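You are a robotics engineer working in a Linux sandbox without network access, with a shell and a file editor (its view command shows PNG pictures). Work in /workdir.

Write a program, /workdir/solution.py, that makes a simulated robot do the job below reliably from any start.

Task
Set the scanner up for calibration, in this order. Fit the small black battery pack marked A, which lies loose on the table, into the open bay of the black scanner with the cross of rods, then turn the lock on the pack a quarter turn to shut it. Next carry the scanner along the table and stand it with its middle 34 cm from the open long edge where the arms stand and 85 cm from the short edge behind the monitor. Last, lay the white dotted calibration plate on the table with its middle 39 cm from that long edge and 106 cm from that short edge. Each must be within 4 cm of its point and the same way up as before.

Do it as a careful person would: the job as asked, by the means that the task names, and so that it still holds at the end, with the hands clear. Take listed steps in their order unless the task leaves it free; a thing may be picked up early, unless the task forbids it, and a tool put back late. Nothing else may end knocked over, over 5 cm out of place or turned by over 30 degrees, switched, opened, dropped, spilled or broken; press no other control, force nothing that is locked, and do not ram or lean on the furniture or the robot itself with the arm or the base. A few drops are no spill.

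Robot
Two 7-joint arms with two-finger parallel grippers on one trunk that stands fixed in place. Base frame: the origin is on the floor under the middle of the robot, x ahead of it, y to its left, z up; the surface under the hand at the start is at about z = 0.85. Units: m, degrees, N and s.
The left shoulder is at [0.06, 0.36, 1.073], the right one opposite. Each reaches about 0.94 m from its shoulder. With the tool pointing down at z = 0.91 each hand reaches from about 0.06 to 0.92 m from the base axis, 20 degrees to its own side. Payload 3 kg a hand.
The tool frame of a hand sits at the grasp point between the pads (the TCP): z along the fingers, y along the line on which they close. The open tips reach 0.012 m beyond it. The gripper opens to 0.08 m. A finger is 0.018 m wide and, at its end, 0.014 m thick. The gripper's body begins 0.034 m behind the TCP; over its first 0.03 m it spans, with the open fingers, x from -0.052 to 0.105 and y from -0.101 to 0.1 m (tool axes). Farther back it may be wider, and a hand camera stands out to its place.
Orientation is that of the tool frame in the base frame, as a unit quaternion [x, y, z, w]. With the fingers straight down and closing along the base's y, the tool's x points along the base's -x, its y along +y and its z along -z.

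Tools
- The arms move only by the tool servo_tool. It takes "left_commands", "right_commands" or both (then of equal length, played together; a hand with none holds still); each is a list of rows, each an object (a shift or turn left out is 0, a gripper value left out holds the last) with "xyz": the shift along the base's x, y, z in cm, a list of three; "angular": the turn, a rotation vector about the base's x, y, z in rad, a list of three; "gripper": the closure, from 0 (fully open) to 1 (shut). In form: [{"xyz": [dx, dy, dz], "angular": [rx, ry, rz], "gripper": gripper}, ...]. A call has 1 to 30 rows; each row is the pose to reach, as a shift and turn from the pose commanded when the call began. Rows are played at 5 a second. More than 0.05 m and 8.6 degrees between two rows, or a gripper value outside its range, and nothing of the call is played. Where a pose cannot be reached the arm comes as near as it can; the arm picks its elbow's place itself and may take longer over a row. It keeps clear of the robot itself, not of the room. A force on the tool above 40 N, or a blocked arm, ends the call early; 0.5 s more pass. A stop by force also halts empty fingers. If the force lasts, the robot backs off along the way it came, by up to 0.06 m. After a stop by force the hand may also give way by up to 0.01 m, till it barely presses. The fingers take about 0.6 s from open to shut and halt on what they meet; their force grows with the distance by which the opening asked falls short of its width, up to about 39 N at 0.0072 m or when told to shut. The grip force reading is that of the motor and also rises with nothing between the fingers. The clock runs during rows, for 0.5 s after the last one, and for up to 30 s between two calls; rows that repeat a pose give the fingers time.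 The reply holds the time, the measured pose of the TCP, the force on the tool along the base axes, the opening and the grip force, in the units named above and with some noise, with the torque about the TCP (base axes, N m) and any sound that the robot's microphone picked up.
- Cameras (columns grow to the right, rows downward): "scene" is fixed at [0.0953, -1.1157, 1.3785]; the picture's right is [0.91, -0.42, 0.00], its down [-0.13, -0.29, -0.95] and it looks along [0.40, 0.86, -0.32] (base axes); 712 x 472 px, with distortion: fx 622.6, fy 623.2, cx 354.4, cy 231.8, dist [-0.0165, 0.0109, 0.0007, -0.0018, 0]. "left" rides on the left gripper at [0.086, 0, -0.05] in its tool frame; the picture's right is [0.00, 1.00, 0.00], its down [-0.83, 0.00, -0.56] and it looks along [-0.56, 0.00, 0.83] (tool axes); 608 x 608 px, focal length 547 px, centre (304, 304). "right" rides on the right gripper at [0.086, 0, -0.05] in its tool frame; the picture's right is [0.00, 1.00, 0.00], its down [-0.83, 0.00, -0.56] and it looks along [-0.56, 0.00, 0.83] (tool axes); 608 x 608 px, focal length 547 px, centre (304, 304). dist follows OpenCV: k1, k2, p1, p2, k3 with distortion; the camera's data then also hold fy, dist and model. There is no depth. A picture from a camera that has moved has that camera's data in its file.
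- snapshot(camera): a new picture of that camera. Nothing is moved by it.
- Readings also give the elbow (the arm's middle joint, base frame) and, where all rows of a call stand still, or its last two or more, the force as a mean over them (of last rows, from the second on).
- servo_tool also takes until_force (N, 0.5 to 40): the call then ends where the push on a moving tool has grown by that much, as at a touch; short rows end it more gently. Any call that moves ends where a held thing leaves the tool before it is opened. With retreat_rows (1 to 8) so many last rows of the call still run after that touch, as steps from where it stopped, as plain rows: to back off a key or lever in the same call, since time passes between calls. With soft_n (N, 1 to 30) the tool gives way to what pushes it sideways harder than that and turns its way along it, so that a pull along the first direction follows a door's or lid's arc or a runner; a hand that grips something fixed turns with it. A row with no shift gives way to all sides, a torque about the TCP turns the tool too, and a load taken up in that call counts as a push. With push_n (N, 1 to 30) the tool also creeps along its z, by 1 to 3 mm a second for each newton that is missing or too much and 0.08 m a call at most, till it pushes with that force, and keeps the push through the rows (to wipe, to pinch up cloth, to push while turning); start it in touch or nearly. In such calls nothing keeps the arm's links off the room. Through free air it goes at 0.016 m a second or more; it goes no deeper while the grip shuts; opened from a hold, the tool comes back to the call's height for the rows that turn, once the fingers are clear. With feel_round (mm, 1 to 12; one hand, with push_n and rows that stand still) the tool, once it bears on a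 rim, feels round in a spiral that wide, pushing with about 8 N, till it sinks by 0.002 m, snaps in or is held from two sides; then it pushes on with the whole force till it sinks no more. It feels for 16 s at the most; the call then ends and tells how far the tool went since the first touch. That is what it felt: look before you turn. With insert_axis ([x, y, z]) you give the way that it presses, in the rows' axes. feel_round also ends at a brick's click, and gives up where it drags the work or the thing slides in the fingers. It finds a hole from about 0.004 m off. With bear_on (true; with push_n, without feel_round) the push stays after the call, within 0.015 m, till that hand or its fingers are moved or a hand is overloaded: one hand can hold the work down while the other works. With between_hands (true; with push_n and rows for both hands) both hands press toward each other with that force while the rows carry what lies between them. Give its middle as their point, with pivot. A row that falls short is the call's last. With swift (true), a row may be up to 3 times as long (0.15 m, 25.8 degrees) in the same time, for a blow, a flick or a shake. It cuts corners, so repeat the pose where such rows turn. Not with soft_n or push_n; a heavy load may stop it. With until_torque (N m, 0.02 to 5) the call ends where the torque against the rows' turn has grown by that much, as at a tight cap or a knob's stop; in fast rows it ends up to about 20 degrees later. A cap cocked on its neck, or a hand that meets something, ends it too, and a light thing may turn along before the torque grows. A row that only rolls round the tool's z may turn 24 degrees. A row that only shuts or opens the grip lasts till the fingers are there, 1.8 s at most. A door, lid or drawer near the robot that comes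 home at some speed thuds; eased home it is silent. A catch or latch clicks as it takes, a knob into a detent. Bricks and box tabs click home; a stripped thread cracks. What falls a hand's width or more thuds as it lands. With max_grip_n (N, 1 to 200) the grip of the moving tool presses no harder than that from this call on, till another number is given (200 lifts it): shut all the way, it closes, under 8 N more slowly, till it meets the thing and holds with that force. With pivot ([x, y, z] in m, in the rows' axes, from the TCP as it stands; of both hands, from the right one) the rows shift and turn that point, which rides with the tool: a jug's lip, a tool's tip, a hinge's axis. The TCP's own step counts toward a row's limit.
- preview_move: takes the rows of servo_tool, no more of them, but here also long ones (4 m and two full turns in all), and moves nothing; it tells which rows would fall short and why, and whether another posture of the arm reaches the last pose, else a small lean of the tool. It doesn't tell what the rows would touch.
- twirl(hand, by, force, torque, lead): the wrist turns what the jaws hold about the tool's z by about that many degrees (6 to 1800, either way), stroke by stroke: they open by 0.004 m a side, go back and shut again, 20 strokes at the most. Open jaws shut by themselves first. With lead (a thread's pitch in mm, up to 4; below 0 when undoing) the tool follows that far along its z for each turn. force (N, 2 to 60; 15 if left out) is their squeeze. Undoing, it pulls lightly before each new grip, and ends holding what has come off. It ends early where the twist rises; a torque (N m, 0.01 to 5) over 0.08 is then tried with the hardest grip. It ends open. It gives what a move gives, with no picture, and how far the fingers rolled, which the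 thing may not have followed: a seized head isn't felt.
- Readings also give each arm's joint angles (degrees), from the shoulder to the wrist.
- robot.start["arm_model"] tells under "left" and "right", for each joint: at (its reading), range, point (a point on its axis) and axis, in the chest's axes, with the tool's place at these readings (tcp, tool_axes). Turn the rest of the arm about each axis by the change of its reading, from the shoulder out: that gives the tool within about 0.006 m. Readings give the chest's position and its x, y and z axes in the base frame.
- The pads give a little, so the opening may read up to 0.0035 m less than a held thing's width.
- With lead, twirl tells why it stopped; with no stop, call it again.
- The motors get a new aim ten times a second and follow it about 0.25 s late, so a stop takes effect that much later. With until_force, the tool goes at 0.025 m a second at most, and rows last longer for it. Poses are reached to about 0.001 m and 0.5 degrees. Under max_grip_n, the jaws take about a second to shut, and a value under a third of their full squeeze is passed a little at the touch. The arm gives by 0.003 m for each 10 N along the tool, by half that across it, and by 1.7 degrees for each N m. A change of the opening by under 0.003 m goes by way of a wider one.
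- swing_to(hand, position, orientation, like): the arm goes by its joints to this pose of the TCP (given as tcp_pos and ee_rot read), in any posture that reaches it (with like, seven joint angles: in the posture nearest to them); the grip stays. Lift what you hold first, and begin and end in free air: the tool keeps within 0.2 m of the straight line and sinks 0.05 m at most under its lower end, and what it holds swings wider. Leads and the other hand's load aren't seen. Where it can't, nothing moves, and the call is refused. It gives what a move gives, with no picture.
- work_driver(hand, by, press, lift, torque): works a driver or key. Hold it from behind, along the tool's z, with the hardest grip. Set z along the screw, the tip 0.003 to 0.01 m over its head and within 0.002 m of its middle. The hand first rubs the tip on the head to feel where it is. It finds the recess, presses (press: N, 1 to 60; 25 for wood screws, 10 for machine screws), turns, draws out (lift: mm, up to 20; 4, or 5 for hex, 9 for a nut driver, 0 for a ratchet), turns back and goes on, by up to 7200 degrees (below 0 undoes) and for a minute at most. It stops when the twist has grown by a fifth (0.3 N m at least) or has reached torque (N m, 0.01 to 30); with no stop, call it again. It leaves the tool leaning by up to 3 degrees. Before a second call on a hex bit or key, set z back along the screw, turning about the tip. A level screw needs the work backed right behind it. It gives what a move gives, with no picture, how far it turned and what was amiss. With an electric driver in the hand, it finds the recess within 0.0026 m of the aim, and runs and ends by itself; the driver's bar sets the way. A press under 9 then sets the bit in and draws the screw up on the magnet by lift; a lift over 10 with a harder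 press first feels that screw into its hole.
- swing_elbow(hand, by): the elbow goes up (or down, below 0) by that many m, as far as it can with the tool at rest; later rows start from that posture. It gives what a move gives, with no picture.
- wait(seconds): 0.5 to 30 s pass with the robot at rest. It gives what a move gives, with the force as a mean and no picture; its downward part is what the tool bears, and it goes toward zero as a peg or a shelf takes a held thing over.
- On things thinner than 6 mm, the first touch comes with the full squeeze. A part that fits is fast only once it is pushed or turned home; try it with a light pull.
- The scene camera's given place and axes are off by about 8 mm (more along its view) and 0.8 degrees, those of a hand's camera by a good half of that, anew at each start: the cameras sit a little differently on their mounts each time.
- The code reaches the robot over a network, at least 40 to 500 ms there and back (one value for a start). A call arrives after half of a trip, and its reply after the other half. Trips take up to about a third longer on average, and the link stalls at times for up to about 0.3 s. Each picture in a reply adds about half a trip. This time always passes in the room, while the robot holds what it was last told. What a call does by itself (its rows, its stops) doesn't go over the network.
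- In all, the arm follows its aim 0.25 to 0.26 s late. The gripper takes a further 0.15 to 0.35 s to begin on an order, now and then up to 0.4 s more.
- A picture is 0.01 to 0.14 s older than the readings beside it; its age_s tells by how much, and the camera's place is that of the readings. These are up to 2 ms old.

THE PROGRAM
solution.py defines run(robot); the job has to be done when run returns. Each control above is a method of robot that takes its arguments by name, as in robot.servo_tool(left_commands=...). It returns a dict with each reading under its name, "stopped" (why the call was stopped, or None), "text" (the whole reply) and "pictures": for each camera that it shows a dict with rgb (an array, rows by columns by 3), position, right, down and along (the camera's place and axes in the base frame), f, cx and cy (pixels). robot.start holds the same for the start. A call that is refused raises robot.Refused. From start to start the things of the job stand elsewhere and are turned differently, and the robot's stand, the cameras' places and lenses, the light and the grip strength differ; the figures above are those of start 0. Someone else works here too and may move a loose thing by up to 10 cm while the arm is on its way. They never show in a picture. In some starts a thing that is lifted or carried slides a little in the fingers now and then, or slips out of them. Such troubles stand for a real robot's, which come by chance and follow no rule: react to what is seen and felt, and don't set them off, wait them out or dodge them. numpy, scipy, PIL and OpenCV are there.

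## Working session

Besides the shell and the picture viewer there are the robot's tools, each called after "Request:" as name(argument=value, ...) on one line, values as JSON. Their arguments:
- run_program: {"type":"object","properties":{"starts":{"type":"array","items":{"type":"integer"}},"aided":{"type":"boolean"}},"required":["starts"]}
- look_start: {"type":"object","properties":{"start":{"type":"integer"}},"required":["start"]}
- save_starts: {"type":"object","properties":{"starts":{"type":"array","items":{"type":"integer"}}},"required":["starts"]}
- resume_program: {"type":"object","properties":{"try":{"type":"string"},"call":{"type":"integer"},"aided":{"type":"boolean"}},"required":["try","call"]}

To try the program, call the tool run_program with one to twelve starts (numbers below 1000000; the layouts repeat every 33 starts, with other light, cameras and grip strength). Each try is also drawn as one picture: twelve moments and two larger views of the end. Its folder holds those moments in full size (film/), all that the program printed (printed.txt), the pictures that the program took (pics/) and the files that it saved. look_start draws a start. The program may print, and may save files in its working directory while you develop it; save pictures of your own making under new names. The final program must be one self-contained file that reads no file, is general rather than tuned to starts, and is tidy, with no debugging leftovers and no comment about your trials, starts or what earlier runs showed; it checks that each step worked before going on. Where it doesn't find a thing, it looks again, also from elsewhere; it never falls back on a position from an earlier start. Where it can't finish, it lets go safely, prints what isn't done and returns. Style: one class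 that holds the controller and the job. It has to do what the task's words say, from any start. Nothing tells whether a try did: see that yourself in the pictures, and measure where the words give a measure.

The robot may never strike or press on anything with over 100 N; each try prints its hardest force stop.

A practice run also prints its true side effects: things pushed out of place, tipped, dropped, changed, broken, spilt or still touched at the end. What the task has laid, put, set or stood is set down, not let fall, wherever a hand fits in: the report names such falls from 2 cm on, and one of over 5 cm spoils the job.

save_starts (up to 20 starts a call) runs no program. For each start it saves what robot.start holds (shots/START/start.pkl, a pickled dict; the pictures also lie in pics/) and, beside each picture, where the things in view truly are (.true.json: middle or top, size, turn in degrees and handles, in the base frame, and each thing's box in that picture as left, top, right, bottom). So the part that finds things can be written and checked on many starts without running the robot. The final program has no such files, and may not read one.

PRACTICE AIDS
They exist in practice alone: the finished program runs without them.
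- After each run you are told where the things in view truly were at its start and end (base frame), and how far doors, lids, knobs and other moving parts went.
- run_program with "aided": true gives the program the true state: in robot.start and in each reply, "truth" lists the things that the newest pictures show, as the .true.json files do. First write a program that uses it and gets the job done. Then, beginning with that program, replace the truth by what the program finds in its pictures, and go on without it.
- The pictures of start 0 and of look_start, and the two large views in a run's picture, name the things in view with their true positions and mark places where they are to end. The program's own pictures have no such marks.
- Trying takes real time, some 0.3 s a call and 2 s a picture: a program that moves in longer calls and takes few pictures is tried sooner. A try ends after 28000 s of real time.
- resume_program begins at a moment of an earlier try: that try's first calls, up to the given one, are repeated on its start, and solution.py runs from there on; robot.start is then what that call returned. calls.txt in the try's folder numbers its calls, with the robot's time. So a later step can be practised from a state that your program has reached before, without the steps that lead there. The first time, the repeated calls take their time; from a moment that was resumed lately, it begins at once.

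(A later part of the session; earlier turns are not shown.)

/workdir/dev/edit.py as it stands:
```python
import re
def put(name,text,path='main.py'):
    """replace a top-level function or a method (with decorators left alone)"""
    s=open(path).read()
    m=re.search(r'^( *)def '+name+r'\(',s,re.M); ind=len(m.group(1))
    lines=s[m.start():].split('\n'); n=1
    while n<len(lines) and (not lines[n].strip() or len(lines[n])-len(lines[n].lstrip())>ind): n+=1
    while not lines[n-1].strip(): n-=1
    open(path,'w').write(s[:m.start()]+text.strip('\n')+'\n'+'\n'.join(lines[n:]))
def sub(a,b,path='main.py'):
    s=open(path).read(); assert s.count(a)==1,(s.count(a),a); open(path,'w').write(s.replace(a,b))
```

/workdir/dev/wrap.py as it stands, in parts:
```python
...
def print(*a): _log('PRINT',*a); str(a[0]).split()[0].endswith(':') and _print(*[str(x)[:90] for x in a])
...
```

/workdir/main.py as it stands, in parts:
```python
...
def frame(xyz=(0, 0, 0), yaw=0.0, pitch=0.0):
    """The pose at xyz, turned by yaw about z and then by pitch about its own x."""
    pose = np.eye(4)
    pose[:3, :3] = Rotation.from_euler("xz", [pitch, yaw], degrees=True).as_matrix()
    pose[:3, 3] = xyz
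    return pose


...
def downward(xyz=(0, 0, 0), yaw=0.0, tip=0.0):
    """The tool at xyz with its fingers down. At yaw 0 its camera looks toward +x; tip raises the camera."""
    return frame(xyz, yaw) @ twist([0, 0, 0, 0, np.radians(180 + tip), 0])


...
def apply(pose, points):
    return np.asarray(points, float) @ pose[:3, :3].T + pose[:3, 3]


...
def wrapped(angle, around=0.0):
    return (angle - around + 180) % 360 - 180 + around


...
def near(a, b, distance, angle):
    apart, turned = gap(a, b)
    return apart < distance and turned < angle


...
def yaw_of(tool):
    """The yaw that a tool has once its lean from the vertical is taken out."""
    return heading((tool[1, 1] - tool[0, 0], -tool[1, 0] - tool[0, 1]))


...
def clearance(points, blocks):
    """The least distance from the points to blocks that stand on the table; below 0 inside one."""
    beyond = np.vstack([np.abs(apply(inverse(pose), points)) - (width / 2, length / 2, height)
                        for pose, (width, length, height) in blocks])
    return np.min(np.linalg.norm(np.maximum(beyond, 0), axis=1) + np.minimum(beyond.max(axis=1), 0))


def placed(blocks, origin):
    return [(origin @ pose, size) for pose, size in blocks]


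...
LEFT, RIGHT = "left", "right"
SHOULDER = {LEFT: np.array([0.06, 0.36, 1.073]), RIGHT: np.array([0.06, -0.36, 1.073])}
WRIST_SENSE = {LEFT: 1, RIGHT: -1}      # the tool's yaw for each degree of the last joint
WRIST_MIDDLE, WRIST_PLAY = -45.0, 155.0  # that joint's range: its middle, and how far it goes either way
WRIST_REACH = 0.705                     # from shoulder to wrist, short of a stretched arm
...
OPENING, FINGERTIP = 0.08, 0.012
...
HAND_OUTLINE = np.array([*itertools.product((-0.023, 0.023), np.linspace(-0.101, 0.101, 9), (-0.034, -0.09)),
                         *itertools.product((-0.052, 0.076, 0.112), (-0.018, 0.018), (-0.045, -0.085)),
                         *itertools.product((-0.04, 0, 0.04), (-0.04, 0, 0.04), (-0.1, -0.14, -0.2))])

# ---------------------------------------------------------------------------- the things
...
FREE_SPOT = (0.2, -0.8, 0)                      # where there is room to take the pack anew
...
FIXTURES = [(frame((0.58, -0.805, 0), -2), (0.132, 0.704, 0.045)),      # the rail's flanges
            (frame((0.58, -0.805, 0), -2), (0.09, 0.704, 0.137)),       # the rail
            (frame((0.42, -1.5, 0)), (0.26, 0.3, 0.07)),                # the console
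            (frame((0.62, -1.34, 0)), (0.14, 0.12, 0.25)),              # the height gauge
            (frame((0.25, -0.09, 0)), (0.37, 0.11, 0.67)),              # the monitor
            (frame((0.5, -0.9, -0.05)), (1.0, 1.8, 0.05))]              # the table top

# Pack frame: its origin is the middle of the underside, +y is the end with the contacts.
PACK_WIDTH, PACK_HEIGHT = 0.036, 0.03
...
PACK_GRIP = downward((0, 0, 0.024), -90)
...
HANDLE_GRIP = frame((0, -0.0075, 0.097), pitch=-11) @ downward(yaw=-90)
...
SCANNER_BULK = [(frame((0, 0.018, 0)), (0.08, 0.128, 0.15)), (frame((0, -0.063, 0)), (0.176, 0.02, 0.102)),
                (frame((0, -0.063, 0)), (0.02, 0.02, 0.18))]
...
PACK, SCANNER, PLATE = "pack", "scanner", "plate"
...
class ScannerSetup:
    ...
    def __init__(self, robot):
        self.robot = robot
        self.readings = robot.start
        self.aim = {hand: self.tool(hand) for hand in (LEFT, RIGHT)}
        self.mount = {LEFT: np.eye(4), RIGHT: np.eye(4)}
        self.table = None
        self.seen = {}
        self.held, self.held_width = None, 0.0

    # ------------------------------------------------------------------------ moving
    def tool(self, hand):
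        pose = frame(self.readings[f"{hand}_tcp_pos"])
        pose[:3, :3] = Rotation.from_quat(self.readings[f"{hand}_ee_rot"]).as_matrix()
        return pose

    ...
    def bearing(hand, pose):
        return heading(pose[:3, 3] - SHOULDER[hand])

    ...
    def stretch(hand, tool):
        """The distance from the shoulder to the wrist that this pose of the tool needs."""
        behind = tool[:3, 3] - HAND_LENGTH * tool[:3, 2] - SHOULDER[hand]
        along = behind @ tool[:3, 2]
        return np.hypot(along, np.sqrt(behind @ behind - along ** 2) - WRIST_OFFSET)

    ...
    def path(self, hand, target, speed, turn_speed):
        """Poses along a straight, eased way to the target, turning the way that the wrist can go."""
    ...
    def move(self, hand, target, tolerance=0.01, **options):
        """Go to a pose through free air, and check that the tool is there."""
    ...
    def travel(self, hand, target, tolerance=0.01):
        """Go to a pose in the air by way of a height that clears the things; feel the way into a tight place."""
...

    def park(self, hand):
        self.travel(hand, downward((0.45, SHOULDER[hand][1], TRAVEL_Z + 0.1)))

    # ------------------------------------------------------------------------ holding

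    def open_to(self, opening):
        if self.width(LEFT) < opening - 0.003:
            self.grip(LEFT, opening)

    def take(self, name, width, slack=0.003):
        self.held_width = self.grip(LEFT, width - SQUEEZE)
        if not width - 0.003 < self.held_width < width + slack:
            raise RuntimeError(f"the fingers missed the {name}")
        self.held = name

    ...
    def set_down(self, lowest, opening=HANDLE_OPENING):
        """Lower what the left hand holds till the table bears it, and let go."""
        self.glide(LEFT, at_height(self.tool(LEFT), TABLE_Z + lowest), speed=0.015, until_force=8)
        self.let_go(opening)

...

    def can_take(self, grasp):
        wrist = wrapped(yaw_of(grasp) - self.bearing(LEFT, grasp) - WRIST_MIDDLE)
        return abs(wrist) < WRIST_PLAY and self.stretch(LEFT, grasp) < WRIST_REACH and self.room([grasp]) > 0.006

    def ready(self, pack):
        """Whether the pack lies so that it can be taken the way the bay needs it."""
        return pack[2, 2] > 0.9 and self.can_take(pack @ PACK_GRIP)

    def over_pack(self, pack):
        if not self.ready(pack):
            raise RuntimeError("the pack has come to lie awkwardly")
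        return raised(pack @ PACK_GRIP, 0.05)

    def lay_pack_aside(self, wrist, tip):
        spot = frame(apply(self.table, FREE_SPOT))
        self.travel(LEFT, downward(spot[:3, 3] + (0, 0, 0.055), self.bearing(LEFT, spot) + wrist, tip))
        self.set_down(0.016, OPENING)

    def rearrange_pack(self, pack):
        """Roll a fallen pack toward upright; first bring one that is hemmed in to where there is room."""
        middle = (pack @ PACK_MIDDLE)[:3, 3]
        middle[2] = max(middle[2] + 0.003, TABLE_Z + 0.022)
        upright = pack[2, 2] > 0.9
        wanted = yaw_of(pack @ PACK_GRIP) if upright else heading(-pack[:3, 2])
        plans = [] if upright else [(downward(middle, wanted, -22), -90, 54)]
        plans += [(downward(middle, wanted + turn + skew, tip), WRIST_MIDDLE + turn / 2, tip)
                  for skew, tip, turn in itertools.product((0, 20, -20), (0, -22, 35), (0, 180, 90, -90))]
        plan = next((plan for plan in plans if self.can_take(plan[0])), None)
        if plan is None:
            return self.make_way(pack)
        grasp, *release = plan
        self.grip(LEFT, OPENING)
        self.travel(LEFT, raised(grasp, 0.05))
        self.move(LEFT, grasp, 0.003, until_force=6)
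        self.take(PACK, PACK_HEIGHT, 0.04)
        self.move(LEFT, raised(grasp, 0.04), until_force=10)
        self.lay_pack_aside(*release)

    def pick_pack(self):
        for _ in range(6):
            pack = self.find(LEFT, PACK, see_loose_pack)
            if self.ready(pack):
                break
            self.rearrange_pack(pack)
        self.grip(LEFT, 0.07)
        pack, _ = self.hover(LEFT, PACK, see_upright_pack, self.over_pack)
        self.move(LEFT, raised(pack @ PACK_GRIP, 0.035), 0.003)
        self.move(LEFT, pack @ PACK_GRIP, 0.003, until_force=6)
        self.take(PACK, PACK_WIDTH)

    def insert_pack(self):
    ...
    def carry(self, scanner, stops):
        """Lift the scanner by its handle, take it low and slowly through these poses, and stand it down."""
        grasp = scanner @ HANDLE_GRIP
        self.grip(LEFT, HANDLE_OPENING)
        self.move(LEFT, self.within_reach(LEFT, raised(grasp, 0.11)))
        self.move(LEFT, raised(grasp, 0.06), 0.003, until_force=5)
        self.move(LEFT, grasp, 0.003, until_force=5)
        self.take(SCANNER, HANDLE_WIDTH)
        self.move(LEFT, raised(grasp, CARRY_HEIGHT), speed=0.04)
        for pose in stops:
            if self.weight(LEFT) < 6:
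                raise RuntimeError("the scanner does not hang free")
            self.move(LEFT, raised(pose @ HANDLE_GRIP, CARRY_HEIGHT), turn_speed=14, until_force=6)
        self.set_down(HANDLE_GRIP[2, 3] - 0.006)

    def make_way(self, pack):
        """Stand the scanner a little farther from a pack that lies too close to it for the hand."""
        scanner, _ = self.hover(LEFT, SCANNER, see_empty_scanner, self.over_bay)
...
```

```bash
cd /workdir && python3 - <<'E'
import pickle,numpy as np
S=[pickle.load(open(f'shots/{s}/start.pkl','rb')) for s in range(33)]
for k in('left_tcp_pos','right_tcp_pos','left_joint angles'):
    a=np.array([s[k] for s in S]); print(k,a.min(0),a.max(0))
E
python3 - <<'E'
import sys; sys.path[:0]=['/workdir/dev']
from edit import *
sub('''SHOULDER = {LEFT: np.array([0.06, 0.36, 1.073]), RIGHT: np.array([0.06, -0.36, 1.073])}
''','''SHOULDER = {LEFT: np.array([0.06, 0.36, 1.073]), RIGHT: np.array([0.06, -0.36, 1.073])}
PARKED = {LEFT: downward((0.45, 0.36, 1.175)), RIGHT: downward((0.45, -0.5, 1.175))}
''')
sub('''                         *itertools.product((-0.04, 0, 0.04), (-0.04, 0, 0.04), (-0.1, -0.14, -0.2))])
''','''                         *itertools.product((-0.04, 0, 0.04), (-0.04, 0, 0.04), (-0.1, -0.14, -0.2)),
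                         *itertools.product((-0.06, 0.06), (-0.06, 0.06), (-0.22, -0.3))])
OPEN_HAND = np.array([*HAND_OUTLINE, *itertools.product((-0.009, 0.009), (-0.054, 0, 0.054), (0,))])
''')
sub('''            (frame((0.25, -0.09, 0)), (0.37, 0.11, 0.67)),              # the monitor
''','''            (frame((0.25, -0.09, 0)), (0.37, 0.11, 0.67)),              # the monitor
            (frame((0.036, -0.25, 0)), (0.072, 0.516, 0.045)),          # the bar along the edge
''')
put('room','''
    def room(self, poses, outline=HAND_OUTLINE):
        """How far the hand stays from the scanner and the fixtures in these poses."""
        blocks = placed(FIXTURES, self.table) + placed(SCANNER_BULK, self.seen[SCANNER])
        return clearance(np.vstack([apply(pose, outline) for pose in poses]), blocks)
''')
put('park','''
    def park(self, hand):
        self.travel(hand, PARKED[hand])

    def unwind(self, hand):
        """Work close to the shoulder can wind up its joints; then go back to the arm's first posture."""
        if abs(self.readings[f"{hand}_joint angles"][0]) > 100:
            position, orientation, joints = (self.robot.start[f"{hand}_{name}"]
                                             for name in ("tcp_pos", "ee_rot", "joint angles"))
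            self.travel(hand, downward(position))
            self.readings = self.robot.swing_to(hand=hand, position=position, orientation=orientation, like=joints)
            self.aim[hand] = self.tool(hand)
''')
sub('''        self.seen = {}
''','''        self.seen = {}
        self.failed_grasps = []
''')
put('can_take','''
    def can_take(self, grasp):
        wrist = wrapped(yaw_of(grasp) - self.bearing(LEFT, grasp) - WRIST_MIDDLE)
        return (abs(wrist) < WRIST_PLAY and self.stretch(LEFT, grasp) < WRIST_REACH
                and self.room([grasp], OPEN_HAND) > 0.006
                and not any(near(grasp, failed, 0.003, 5) for failed in self.failed_grasps))

    def take_pack(self, grasp, *width):
        """Feel the way down to a grasp and close on the pack; a grasp that fails is not tried twice."""
        self.failed_grasps.append(grasp)
        self.move(LEFT, grasp, 0.003, until_force=6)
        self.take(PACK, *width)
        self.failed_grasps.clear()
''')
put('lay_pack_aside','''
    def lay_pack_aside(self, wrist, tip):
        """Set the pack down where there is room, keeping it low if the way there is clear."""
        spot = frame(apply(self.table, FREE_SPOT))
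        over = downward(spot[:3, 3] + (0, 0, 0.055), self.bearing(LEFT, spot) + wrist, tip)
        if self.room(self.path(LEFT, over, 0.1, 30), OPEN_HAND) > 0.01:
            self.move(LEFT, over, until_force=8)
        else:
            self.travel(LEFT, over)
        self.set_down(0.016, OPENING)
        self.move(LEFT, downward(spot[:3, 3] + (0, 0, 0.13), yaw_of(over)))
''')
sub('''        self.move(LEFT, grasp, 0.003, until_force=6)
        self.take(PACK, PACK_HEIGHT, 0.04)
''','''        self.take_pack(grasp, PACK_HEIGHT, 0.04)
''')
sub('''        self.move(LEFT, pack @ PACK_GRIP, 0.003, until_force=6)
        self.take(PACK, PACK_WIDTH)
''','''        self.take_pack(pack @ PACK_GRIP, PACK_WIDTH)
''')
sub('''            self.set_down(HANDLE_GRIP[2, 3] - 0.006)

    def withdraw''','''            self.set_down(HANDLE_GRIP[2, 3] - 0.006)
        self.unwind(LEFT)

    def withdraw''')
E
cat main.py dev/wrap.py dev/only.py > solution.py; python3 -c "import solution"
```

```text
left_tcp_pos [0.4427 0.1476 1.1648] [0.642  0.3301 1.2684]
right_tcp_pos [ 0.4622 -0.304   1.1599] [ 0.6455 -0.1275  1.2659]
left_joint angles [ -0.6 -29.   -0.2  83.5  -0.6  73.9   3.2] [ 18.3   7.    9.1 126.2   3.3  89.4  24.5]
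```

```bash
cd /workdir && sed -i 's/near(grasp, failed, 0.003, 5)/near(grasp, failed, 0.005, 5)/' main.py && cat main.py dev/wrap.py dev/only.py > solution.py
```

```text
(no output)
```

Request:
run_program(starts=[22,26,28,29,5,9], aided=true)

```text
start 22: the program ran to its end; ended at 285 s after 115 calls; force stops 0; side effects: none; picture: runs/018_start22/film.png
truly, at the start (base frame, m): laser scanner middle [0.705, 0.294, 0.939], turned -119.0 degrees; scanner battery lock middle [0.6, -0.011, 0.885], turned to 90.0 degrees (shut 0.0, open 90.0); scanning table middle top [0.775, -0.17, 0.85], turned 0.0 degrees; calibration plate middle [0.689, -0.326, 0.858], turned 90.0 degrees; scanning table near end top [0.78, -0.33, 0.85], turned 0.0 degrees; battery pack middle [0.6, 0.0, 0.865], turned 0.0 degrees; upright monitor middle [0.64, 0.611, 1.185], turned 0.0 degrees
truly, at the end (base frame, m): laser scanner middle [0.705, 0.294, 0.939], turned -119.0 degrees; scanner battery lock middle [0.739, 0.275, 0.992], turned to 89.6 degrees (shut 0.0, open 90.0); scanning table middle top [0.775, -0.17, 0.85], turned 0.0 degrees; calibration plate middle [0.689, -0.326, 0.858], turned 90.0 degrees; scanning table near end top [0.78, -0.33, 0.85], turned 0.0 degrees; battery pack middle [0.749, 0.27, 0.971], turned -119.0 degrees; upright monitor middle [0.64, 0.611, 1.185], turned 0.0 degrees; scan button middle [0.722, -0.65, 0.904], slid to -0.0 (shut 0.0, open 0.003); pressed steel rail middle [0.97, -0.078, 0.937], turned -2.0 degrees; clear button middle [0.722, -0.695, 0.904], slid to -0.0 (shut 0.0, open 0.003)
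truly, parts that move: scanner battery lock turns from 0 (shut) to 90 (open) degrees: 90 at the start, 89.6 to 90 on the way, 89.6 at the end; scan button slides from 0 (shut) to 3 (open) mm: -0 at the start, -0 to -0 on the way, -0 at the end; clear button slides from 0 (shut) to 3 (open) mm: -0 at the start, -0 to -0 on the way, -0 at the end
mode: ('flip', -90, (0.2, -0.75), (0.36, -0.7))

start 26: the program ran to its end; ended at 125 s after 63 calls; force stops 0; side effects: none; picture: runs/018_start26/film.png
truly, at the start (base frame, m): laser scanner middle [0.763, 0.368, 0.939], turned 140.0 degrees; scanner battery lock middle [0.6, 0.039, 0.885], turned to 90.0 degrees (shut 0.0, open 90.0); scanning table middle top [0.775, -0.12, 0.85], turned 0.0 degrees; calibration plate middle [0.722, -0.434, 0.858], turned 176.0 degrees; scanning table near end top [0.78, -0.28, 0.85], turned 0.0 degrees; battery pack middle [0.6, 0.05, 0.865], turned 0.0 degrees; upright monitor middle [0.64, 0.661, 1.185], turned 0.0 degrees
truly, at the end (base frame, m): laser scanner middle [0.763, 0.368, 0.939], turned 140.0 degrees; scanner battery lock middle [0.737, 0.338, 0.992], turned to 90.0 degrees (shut 0.0, open 90.0); scanning table middle top [0.775, -0.12, 0.85], turned 0.0 degrees; calibration plate middle [0.722, -0.434, 0.858], turned 176.0 degrees; scanning table near end top [0.78, -0.28, 0.85], turned 0.0 degrees; battery pack middle [0.73, 0.33, 0.971], turned 140.0 degrees; upright monitor middle [0.64, 0.661, 1.185], turned 0.0 degrees; scan button middle [0.722, -0.6, 0.904], slid to -0.0 (shut 0.0, open 0.003); clear button middle [0.722, -0.645, 0.904], slid to -0.0 (shut 0.0, open 0.003); print button middle [0.722, -0.69, 0.904],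 slid to -0.0 (shut 0.0, open 0.003); mode dial middle [0.772, -0.62, 0.911], turned to -55.0 degrees (shut -55.0, open 55.0); pressed steel rail middle [0.97, -0.023, 0.937], turned -2.0 degrees; light button middle [0.722, -0.735, 0.904], slid to -0.0 (shut 0.0, open 0.003)
truly, parts that move: scanner battery lock turns from 0 (shut) to 90 (open) degrees: 90 at the start, 90 to 90 on the way, 90 at the end; scan button slides from 0 (shut) to 3 (open) mm: -0 at the start, -0 to -0 on the way, -0 at the end; clear button slides from 0 (shut) to 3 (open) mm: -0 at the start, -0 to -0 on the way, -0 at the end; print button slides from 0 (shut) to 3 (open) mm: -0 at the start, -0 to -0 on the way, -0 at the end; mode dial turns from -55 (shut) to 55 (open) degrees: -55 at the start, -55 to -55 on the way, -55 at the end; light button slides from 0 (shut) to 3 (open) mm: -0 at the start, -0 to -0 on the way, -0 at the end
setup: the pack slipped out of the fingers
mode: ('drop', (0.012, 0.01, 0.095), 8)

start 28: the program ran to its end; ended at 123 s after 63 calls; force stops 0; side effects: none; picture: runs/018_start28/film.png
truly, at the start (base frame, m): laser scanner middle [0.757, 0.388, 0.939], turned -149.0 degrees; scanner battery lock middle [0.6, 0.089, 0.885], turned to 90.0 degrees (shut 0.0, open 90.0); scanning table middle top [0.775, -0.07, 0.85], turned 0.0 degrees; calibration plate middle [0.616, -0.285, 0.858], turned -113.0 degrees; scanning table near end top [0.78, -0.23, 0.85], turned 0.0 degrees; battery pack middle [0.6, 0.1, 0.865], turned 0.0 degrees
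truly, at the end (base frame, m): laser scanner middle [0.757, 0.388, 0.939], turned -149.0 degrees; scanner battery lock middle [0.777, 0.354, 0.992], turned to 90.0 degrees (shut 0.0, open 90.0); calibration plate middle [0.616, -0.285, 0.858], turned -113.0 degrees; scanning table near end top [0.78, -0.23, 0.85], turned 0.0 degrees; battery pack middle [0.783, 0.345, 0.971], turned -149.0 degrees; upright monitor middle [0.64, 0.711, 1.185], turned 0.0 degrees; scan button middle [0.722, -0.55, 0.904], slid to -0.0 (shut 0.0, open 0.003); clear button middle [0.722, -0.595, 0.904], slid to -0.0 (shut 0.0, open 0.003); pressed steel rail middle [0.97, 0.019, 0.937], turned -2.0 degrees; print button middle [0.722, -0.64, 0.904], slid to -0.0 (shut 0.0, open 0.003); mode dial middle [0.772, -0.57, 0.911], turned to -55.0 degrees (shut -55.0, open 55.0); light button middle [0.722, -0.685, 0.904], slid to -0.0 (shut 0.0, open 0.003); emergency stop button middle [0.725, -0.748, 0.925], slid to 0.0 (shut 0.0, open 0.008)
truly, parts that move: scanner battery lock turns from 0 (shut) to 90 (open) degrees: 90 at the start, 90 to 90 on the way, 90 at the end; scan button slides from 0 (shut) to 3 (open) mm: -0 at the start, -0 to -0 on the way, -0 at the end; clear button slides from 0 (shut) to 3 (open) mm: -0 at the start, -0 to -0 on the way, -0 at the end; mode dial turns from -55 (shut) to 55 (open) degrees: -55 at the start, -55 to -55 on the way, -55 at the end; print button slides from 0 (shut) to 3 (open) mm: -0 at the start, -0 to -0 on the way, -0 at the end; light button slides from 0 (shut) to 3 (open) mm: -0 at the start, -0 to -0 on the way, -0 at the end; emergency stop button slides from 0 (shut) to 8 (open) mm: 0 at the start, 0 to 0 on the way, 0 at the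 end
setup: the pack slipped out of the fingers
mode: ('drop', (0.06, -0.02, 0.095), 20)

start 29: the program ran to its end; ended at 298 s after 114 calls; force stops 0; side effects: none; picture: runs/018_start29/film.png
truly, at the start (base frame, m): laser scanner middle [0.81, 0.402, 0.939], turned 27.0 degrees; scanner battery lock middle [0.65, 0.089, 0.885], turned to 90.0 degrees (shut 0.0, open 90.0); scanning table middle top [0.825, -0.07, 0.85], turned 0.0 degrees; calibration plate middle [0.668, -0.355, 0.858], turned -20.0 degrees; scanning table near end top [0.83, -0.23, 0.85], turned 0.0 degrees
truly, at the end (base frame, m): laser scanner middle [0.81, 0.402, 0.939], turned 27.0 degrees; scanner battery lock middle [0.792, 0.437, 0.992], turned to 90.0 degrees (shut 0.0, open 90.0); scanning table middle top [0.825, -0.07, 0.85], turned 0.0 degrees; calibration plate middle [0.668, -0.355, 0.858], turned -20.0 degrees; scanning table near end top [0.83, -0.23, 0.85], turned 0.0 degrees; battery pack middle [0.787, 0.447, 0.971], turned 27.0 degrees; upright monitor middle [0.69, 0.711, 1.185], turned 0.0 degrees; scan button middle [0.772, -0.55, 0.904], slid to -0.0 (shut 0.0, open 0.003); clear button middle [0.772, -0.595, 0.904], slid to -0.0 (shut 0.0, open 0.003); print button middle [0.772, -0.64, 0.904], slid to -0.0 (shut 0.0, open 0.003)
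truly, parts that move: scanner battery lock turns from 0 (shut) to 90 (open) degrees: 90 at the start, 90 to 90 on the way, 90 at the end; scan button slides from 0 (shut) to 3 (open) mm: -0 at the start, -0 to -0 on the way, -0 at the end; clear button slides from 0 (shut) to 3 (open) mm: -0 at the start, -0 to -0 on the way, -0 at the end; print button slides from 0 (shut) to 3 (open) mm: -0 at the start, -0 to -0 on the way, -0 at the end
mode: ('drop', (-0.03, 0, 0.095), -10)
fit_pack: the pack slipped out of the fingers

start 5: the program ran to its end; ended at 220 s after 89 calls; force stops 0; side effects: none; picture: runs/018_start5/film.png
truly, at the start (base frame, m): laser scanner middle [0.775, 0.38, 0.939], turned -86.0 degrees; scanner battery lock middle [0.6, 0.039, 0.885], turned to 90.0 degrees (shut 0.0, open 90.0); scanning table middle top [0.775, -0.12, 0.85], turned 0.0 degrees; calibration plate middle [0.846, -0.445, 0.858], turned -116.0 degrees; scanning table near end top [0.78, -0.28, 0.85], turned 0.0 degrees; battery pack middle [0.6, 0.05, 0.865], turned 0.0 degrees
truly, at the end (base frame, m): laser scanner middle [0.776, 0.38, 0.939], turned -85.0 degrees; scanner battery lock middle [0.815, 0.384, 0.992], turned to 90.0 degrees (shut 0.0, open 90.0); scanning table middle top [0.775, -0.12, 0.85], turned 0.0 degrees; calibration plate middle [0.846, -0.445, 0.858], turned -116.0 degrees; scanning table near end top [0.78, -0.28, 0.85], turned 0.0 degrees; battery pack middle [0.826, 0.385, 0.971], turned -85.0 degrees; upright monitor middle [0.64, 0.661, 1.185], turned 0.0 degrees; scan button middle [0.722, -0.6, 0.904], slid to -0.0 (shut 0.0, open 0.003); clear button middle [0.722, -0.645, 0.904], slid to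 -0.0 (shut 0.0, open 0.003); print button middle [0.722, -0.69, 0.904], slid to -0.0 (shut 0.0, open 0.003); mode dial middle [0.772, -0.62, 0.911], turned to -55.0 degrees (shut -55.0, open 55.0); monitor cord middle [1.055, 0.696, 0.853]; pressed steel rail middle [0.97, -0.02, 0.937], turned -2.0 degrees; light button middle [0.722, -0.735, 0.904], slid to -0.0 (shut 0.0, open 0.003)
truly, parts that move: scanner battery lock turns from 0 (shut) to 90 (open) degrees: 90 at the start, 90 to 90 on the way, 90 at the end; scan button slides from 0 (shut) to 3 (open) mm: -0 at the start, -0 to -0 on the way, -0 at the end; mode dial turns from -55 (shut) to 55 (open) degrees: -55 at the start, -55 to -55 on the way, -55 at the end; clear button slides from 0 (shut) to 3 (open) mm: -0 at the start, -0 to -0 on the way, -0 at the end; print button slides from 0 (shut) to 3 (open) mm: -0 at the start, -0 to -0 on the way, -0 at the end; light button slides from 0 (shut) to 3 (open) mm: -0 at the start, -0 to -0 on the way, -0 at the end
mode: ('drop', (0, 0, 0.02), 0)
fit_pack: the pack lay on the bay's rim
fit_pack: the pack sat askew in the fingers

start 9: the program ran to its end; ended at 121 s after 62 calls; force stops 0; side effects: none; picture: runs/018_start9/film.png
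truly, at the start (base frame, m): laser scanner middle [0.79, 0.374, 0.939], turned 75.0 degrees; scanner battery lock middle [0.65, 0.089, 0.885], turned to 90.0 degrees (shut 0.0, open 90.0); scanning table middle top [0.825, -0.07, 0.85], turned 0.0 degrees; calibration plate middle [0.65, -0.442, 0.858], turned -1.0 degrees; scanning table near end top [0.83, -0.23, 0.85], turned 0.0 degrees; battery pack middle [0.65, 0.1, 0.865], turned 0.0 degrees; upright monitor middle [0.69, 0.711, 1.185], turned 0.0 degrees
truly, at the end (base frame, m): laser scanner middle [0.79, 0.374, 0.939], turned 74.0 degrees; scanner battery lock middle [0.752, 0.385, 0.992], turned to 90.0 degrees (shut 0.0, open 90.0); scanning table middle top [0.825, -0.07, 0.85], turned 0.0 degrees; calibration plate middle [0.65, -0.442, 0.858], turned -1.0 degrees; scanning table near end top [0.83, -0.23, 0.85], turned 0.0 degrees; battery pack middle [0.741, 0.388, 0.971], turned 75.0 degrees; upright monitor middle [0.69, 0.711, 1.185], turned 0.0 degrees; scan button middle [0.772, -0.55, 0.904], slid to -0.0 (shut 0.0, open 0.003); clear button middle [0.772, -0.595, 0.904], slid to -0.0 (shut 0.0, open 0.003); print button middle [0.772, -0.64, 0.904], slid to -0.0 (shut 0.0, open 0.003)
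truly, parts that move: scanner battery lock turns from 0 (shut) to 90 (open) degrees: 90 at the start, 90 to 90 on the way, 90 at the end; scan button slides from 0 (shut) to 3 (open) mm: -0 at the start, -0 to -0 on the way, -0 at the end; clear button slides from 0 (shut) to 3 (open) mm: -0 at the start, -0 to -0 on the way, -0 at the end; print button slides from 0 (shut) to 3 (open) mm: -0 at the start, -0 to -0 on the way, -0 at the end
mode: ('drop', (0, 0, 0.095), 0)
fit_pack: the pack lay on the bay's rim
```

```bash
cd /workdir && python3 - <<'E'
import ast,re
s=open('main.py').read(); t=ast.parse(s)
names=set()
for n in ast.walk(t):
    if isinstance(n,ast.FunctionDef): names.add(n.name)
    if isinstance(n,ast.Name) and isinstance(n.ctx,ast.Store): names.add(n.id)
    if isinstance(n,ast.alias): names.add(n.asname or n.name)
print([n for n in names if len(re.findall(r'\b'+n+r'\b',s))<2], max(len(l) for l in s.split('\n')))
E
cp main.py solution.py
```

```text
['__init__'] 120
```

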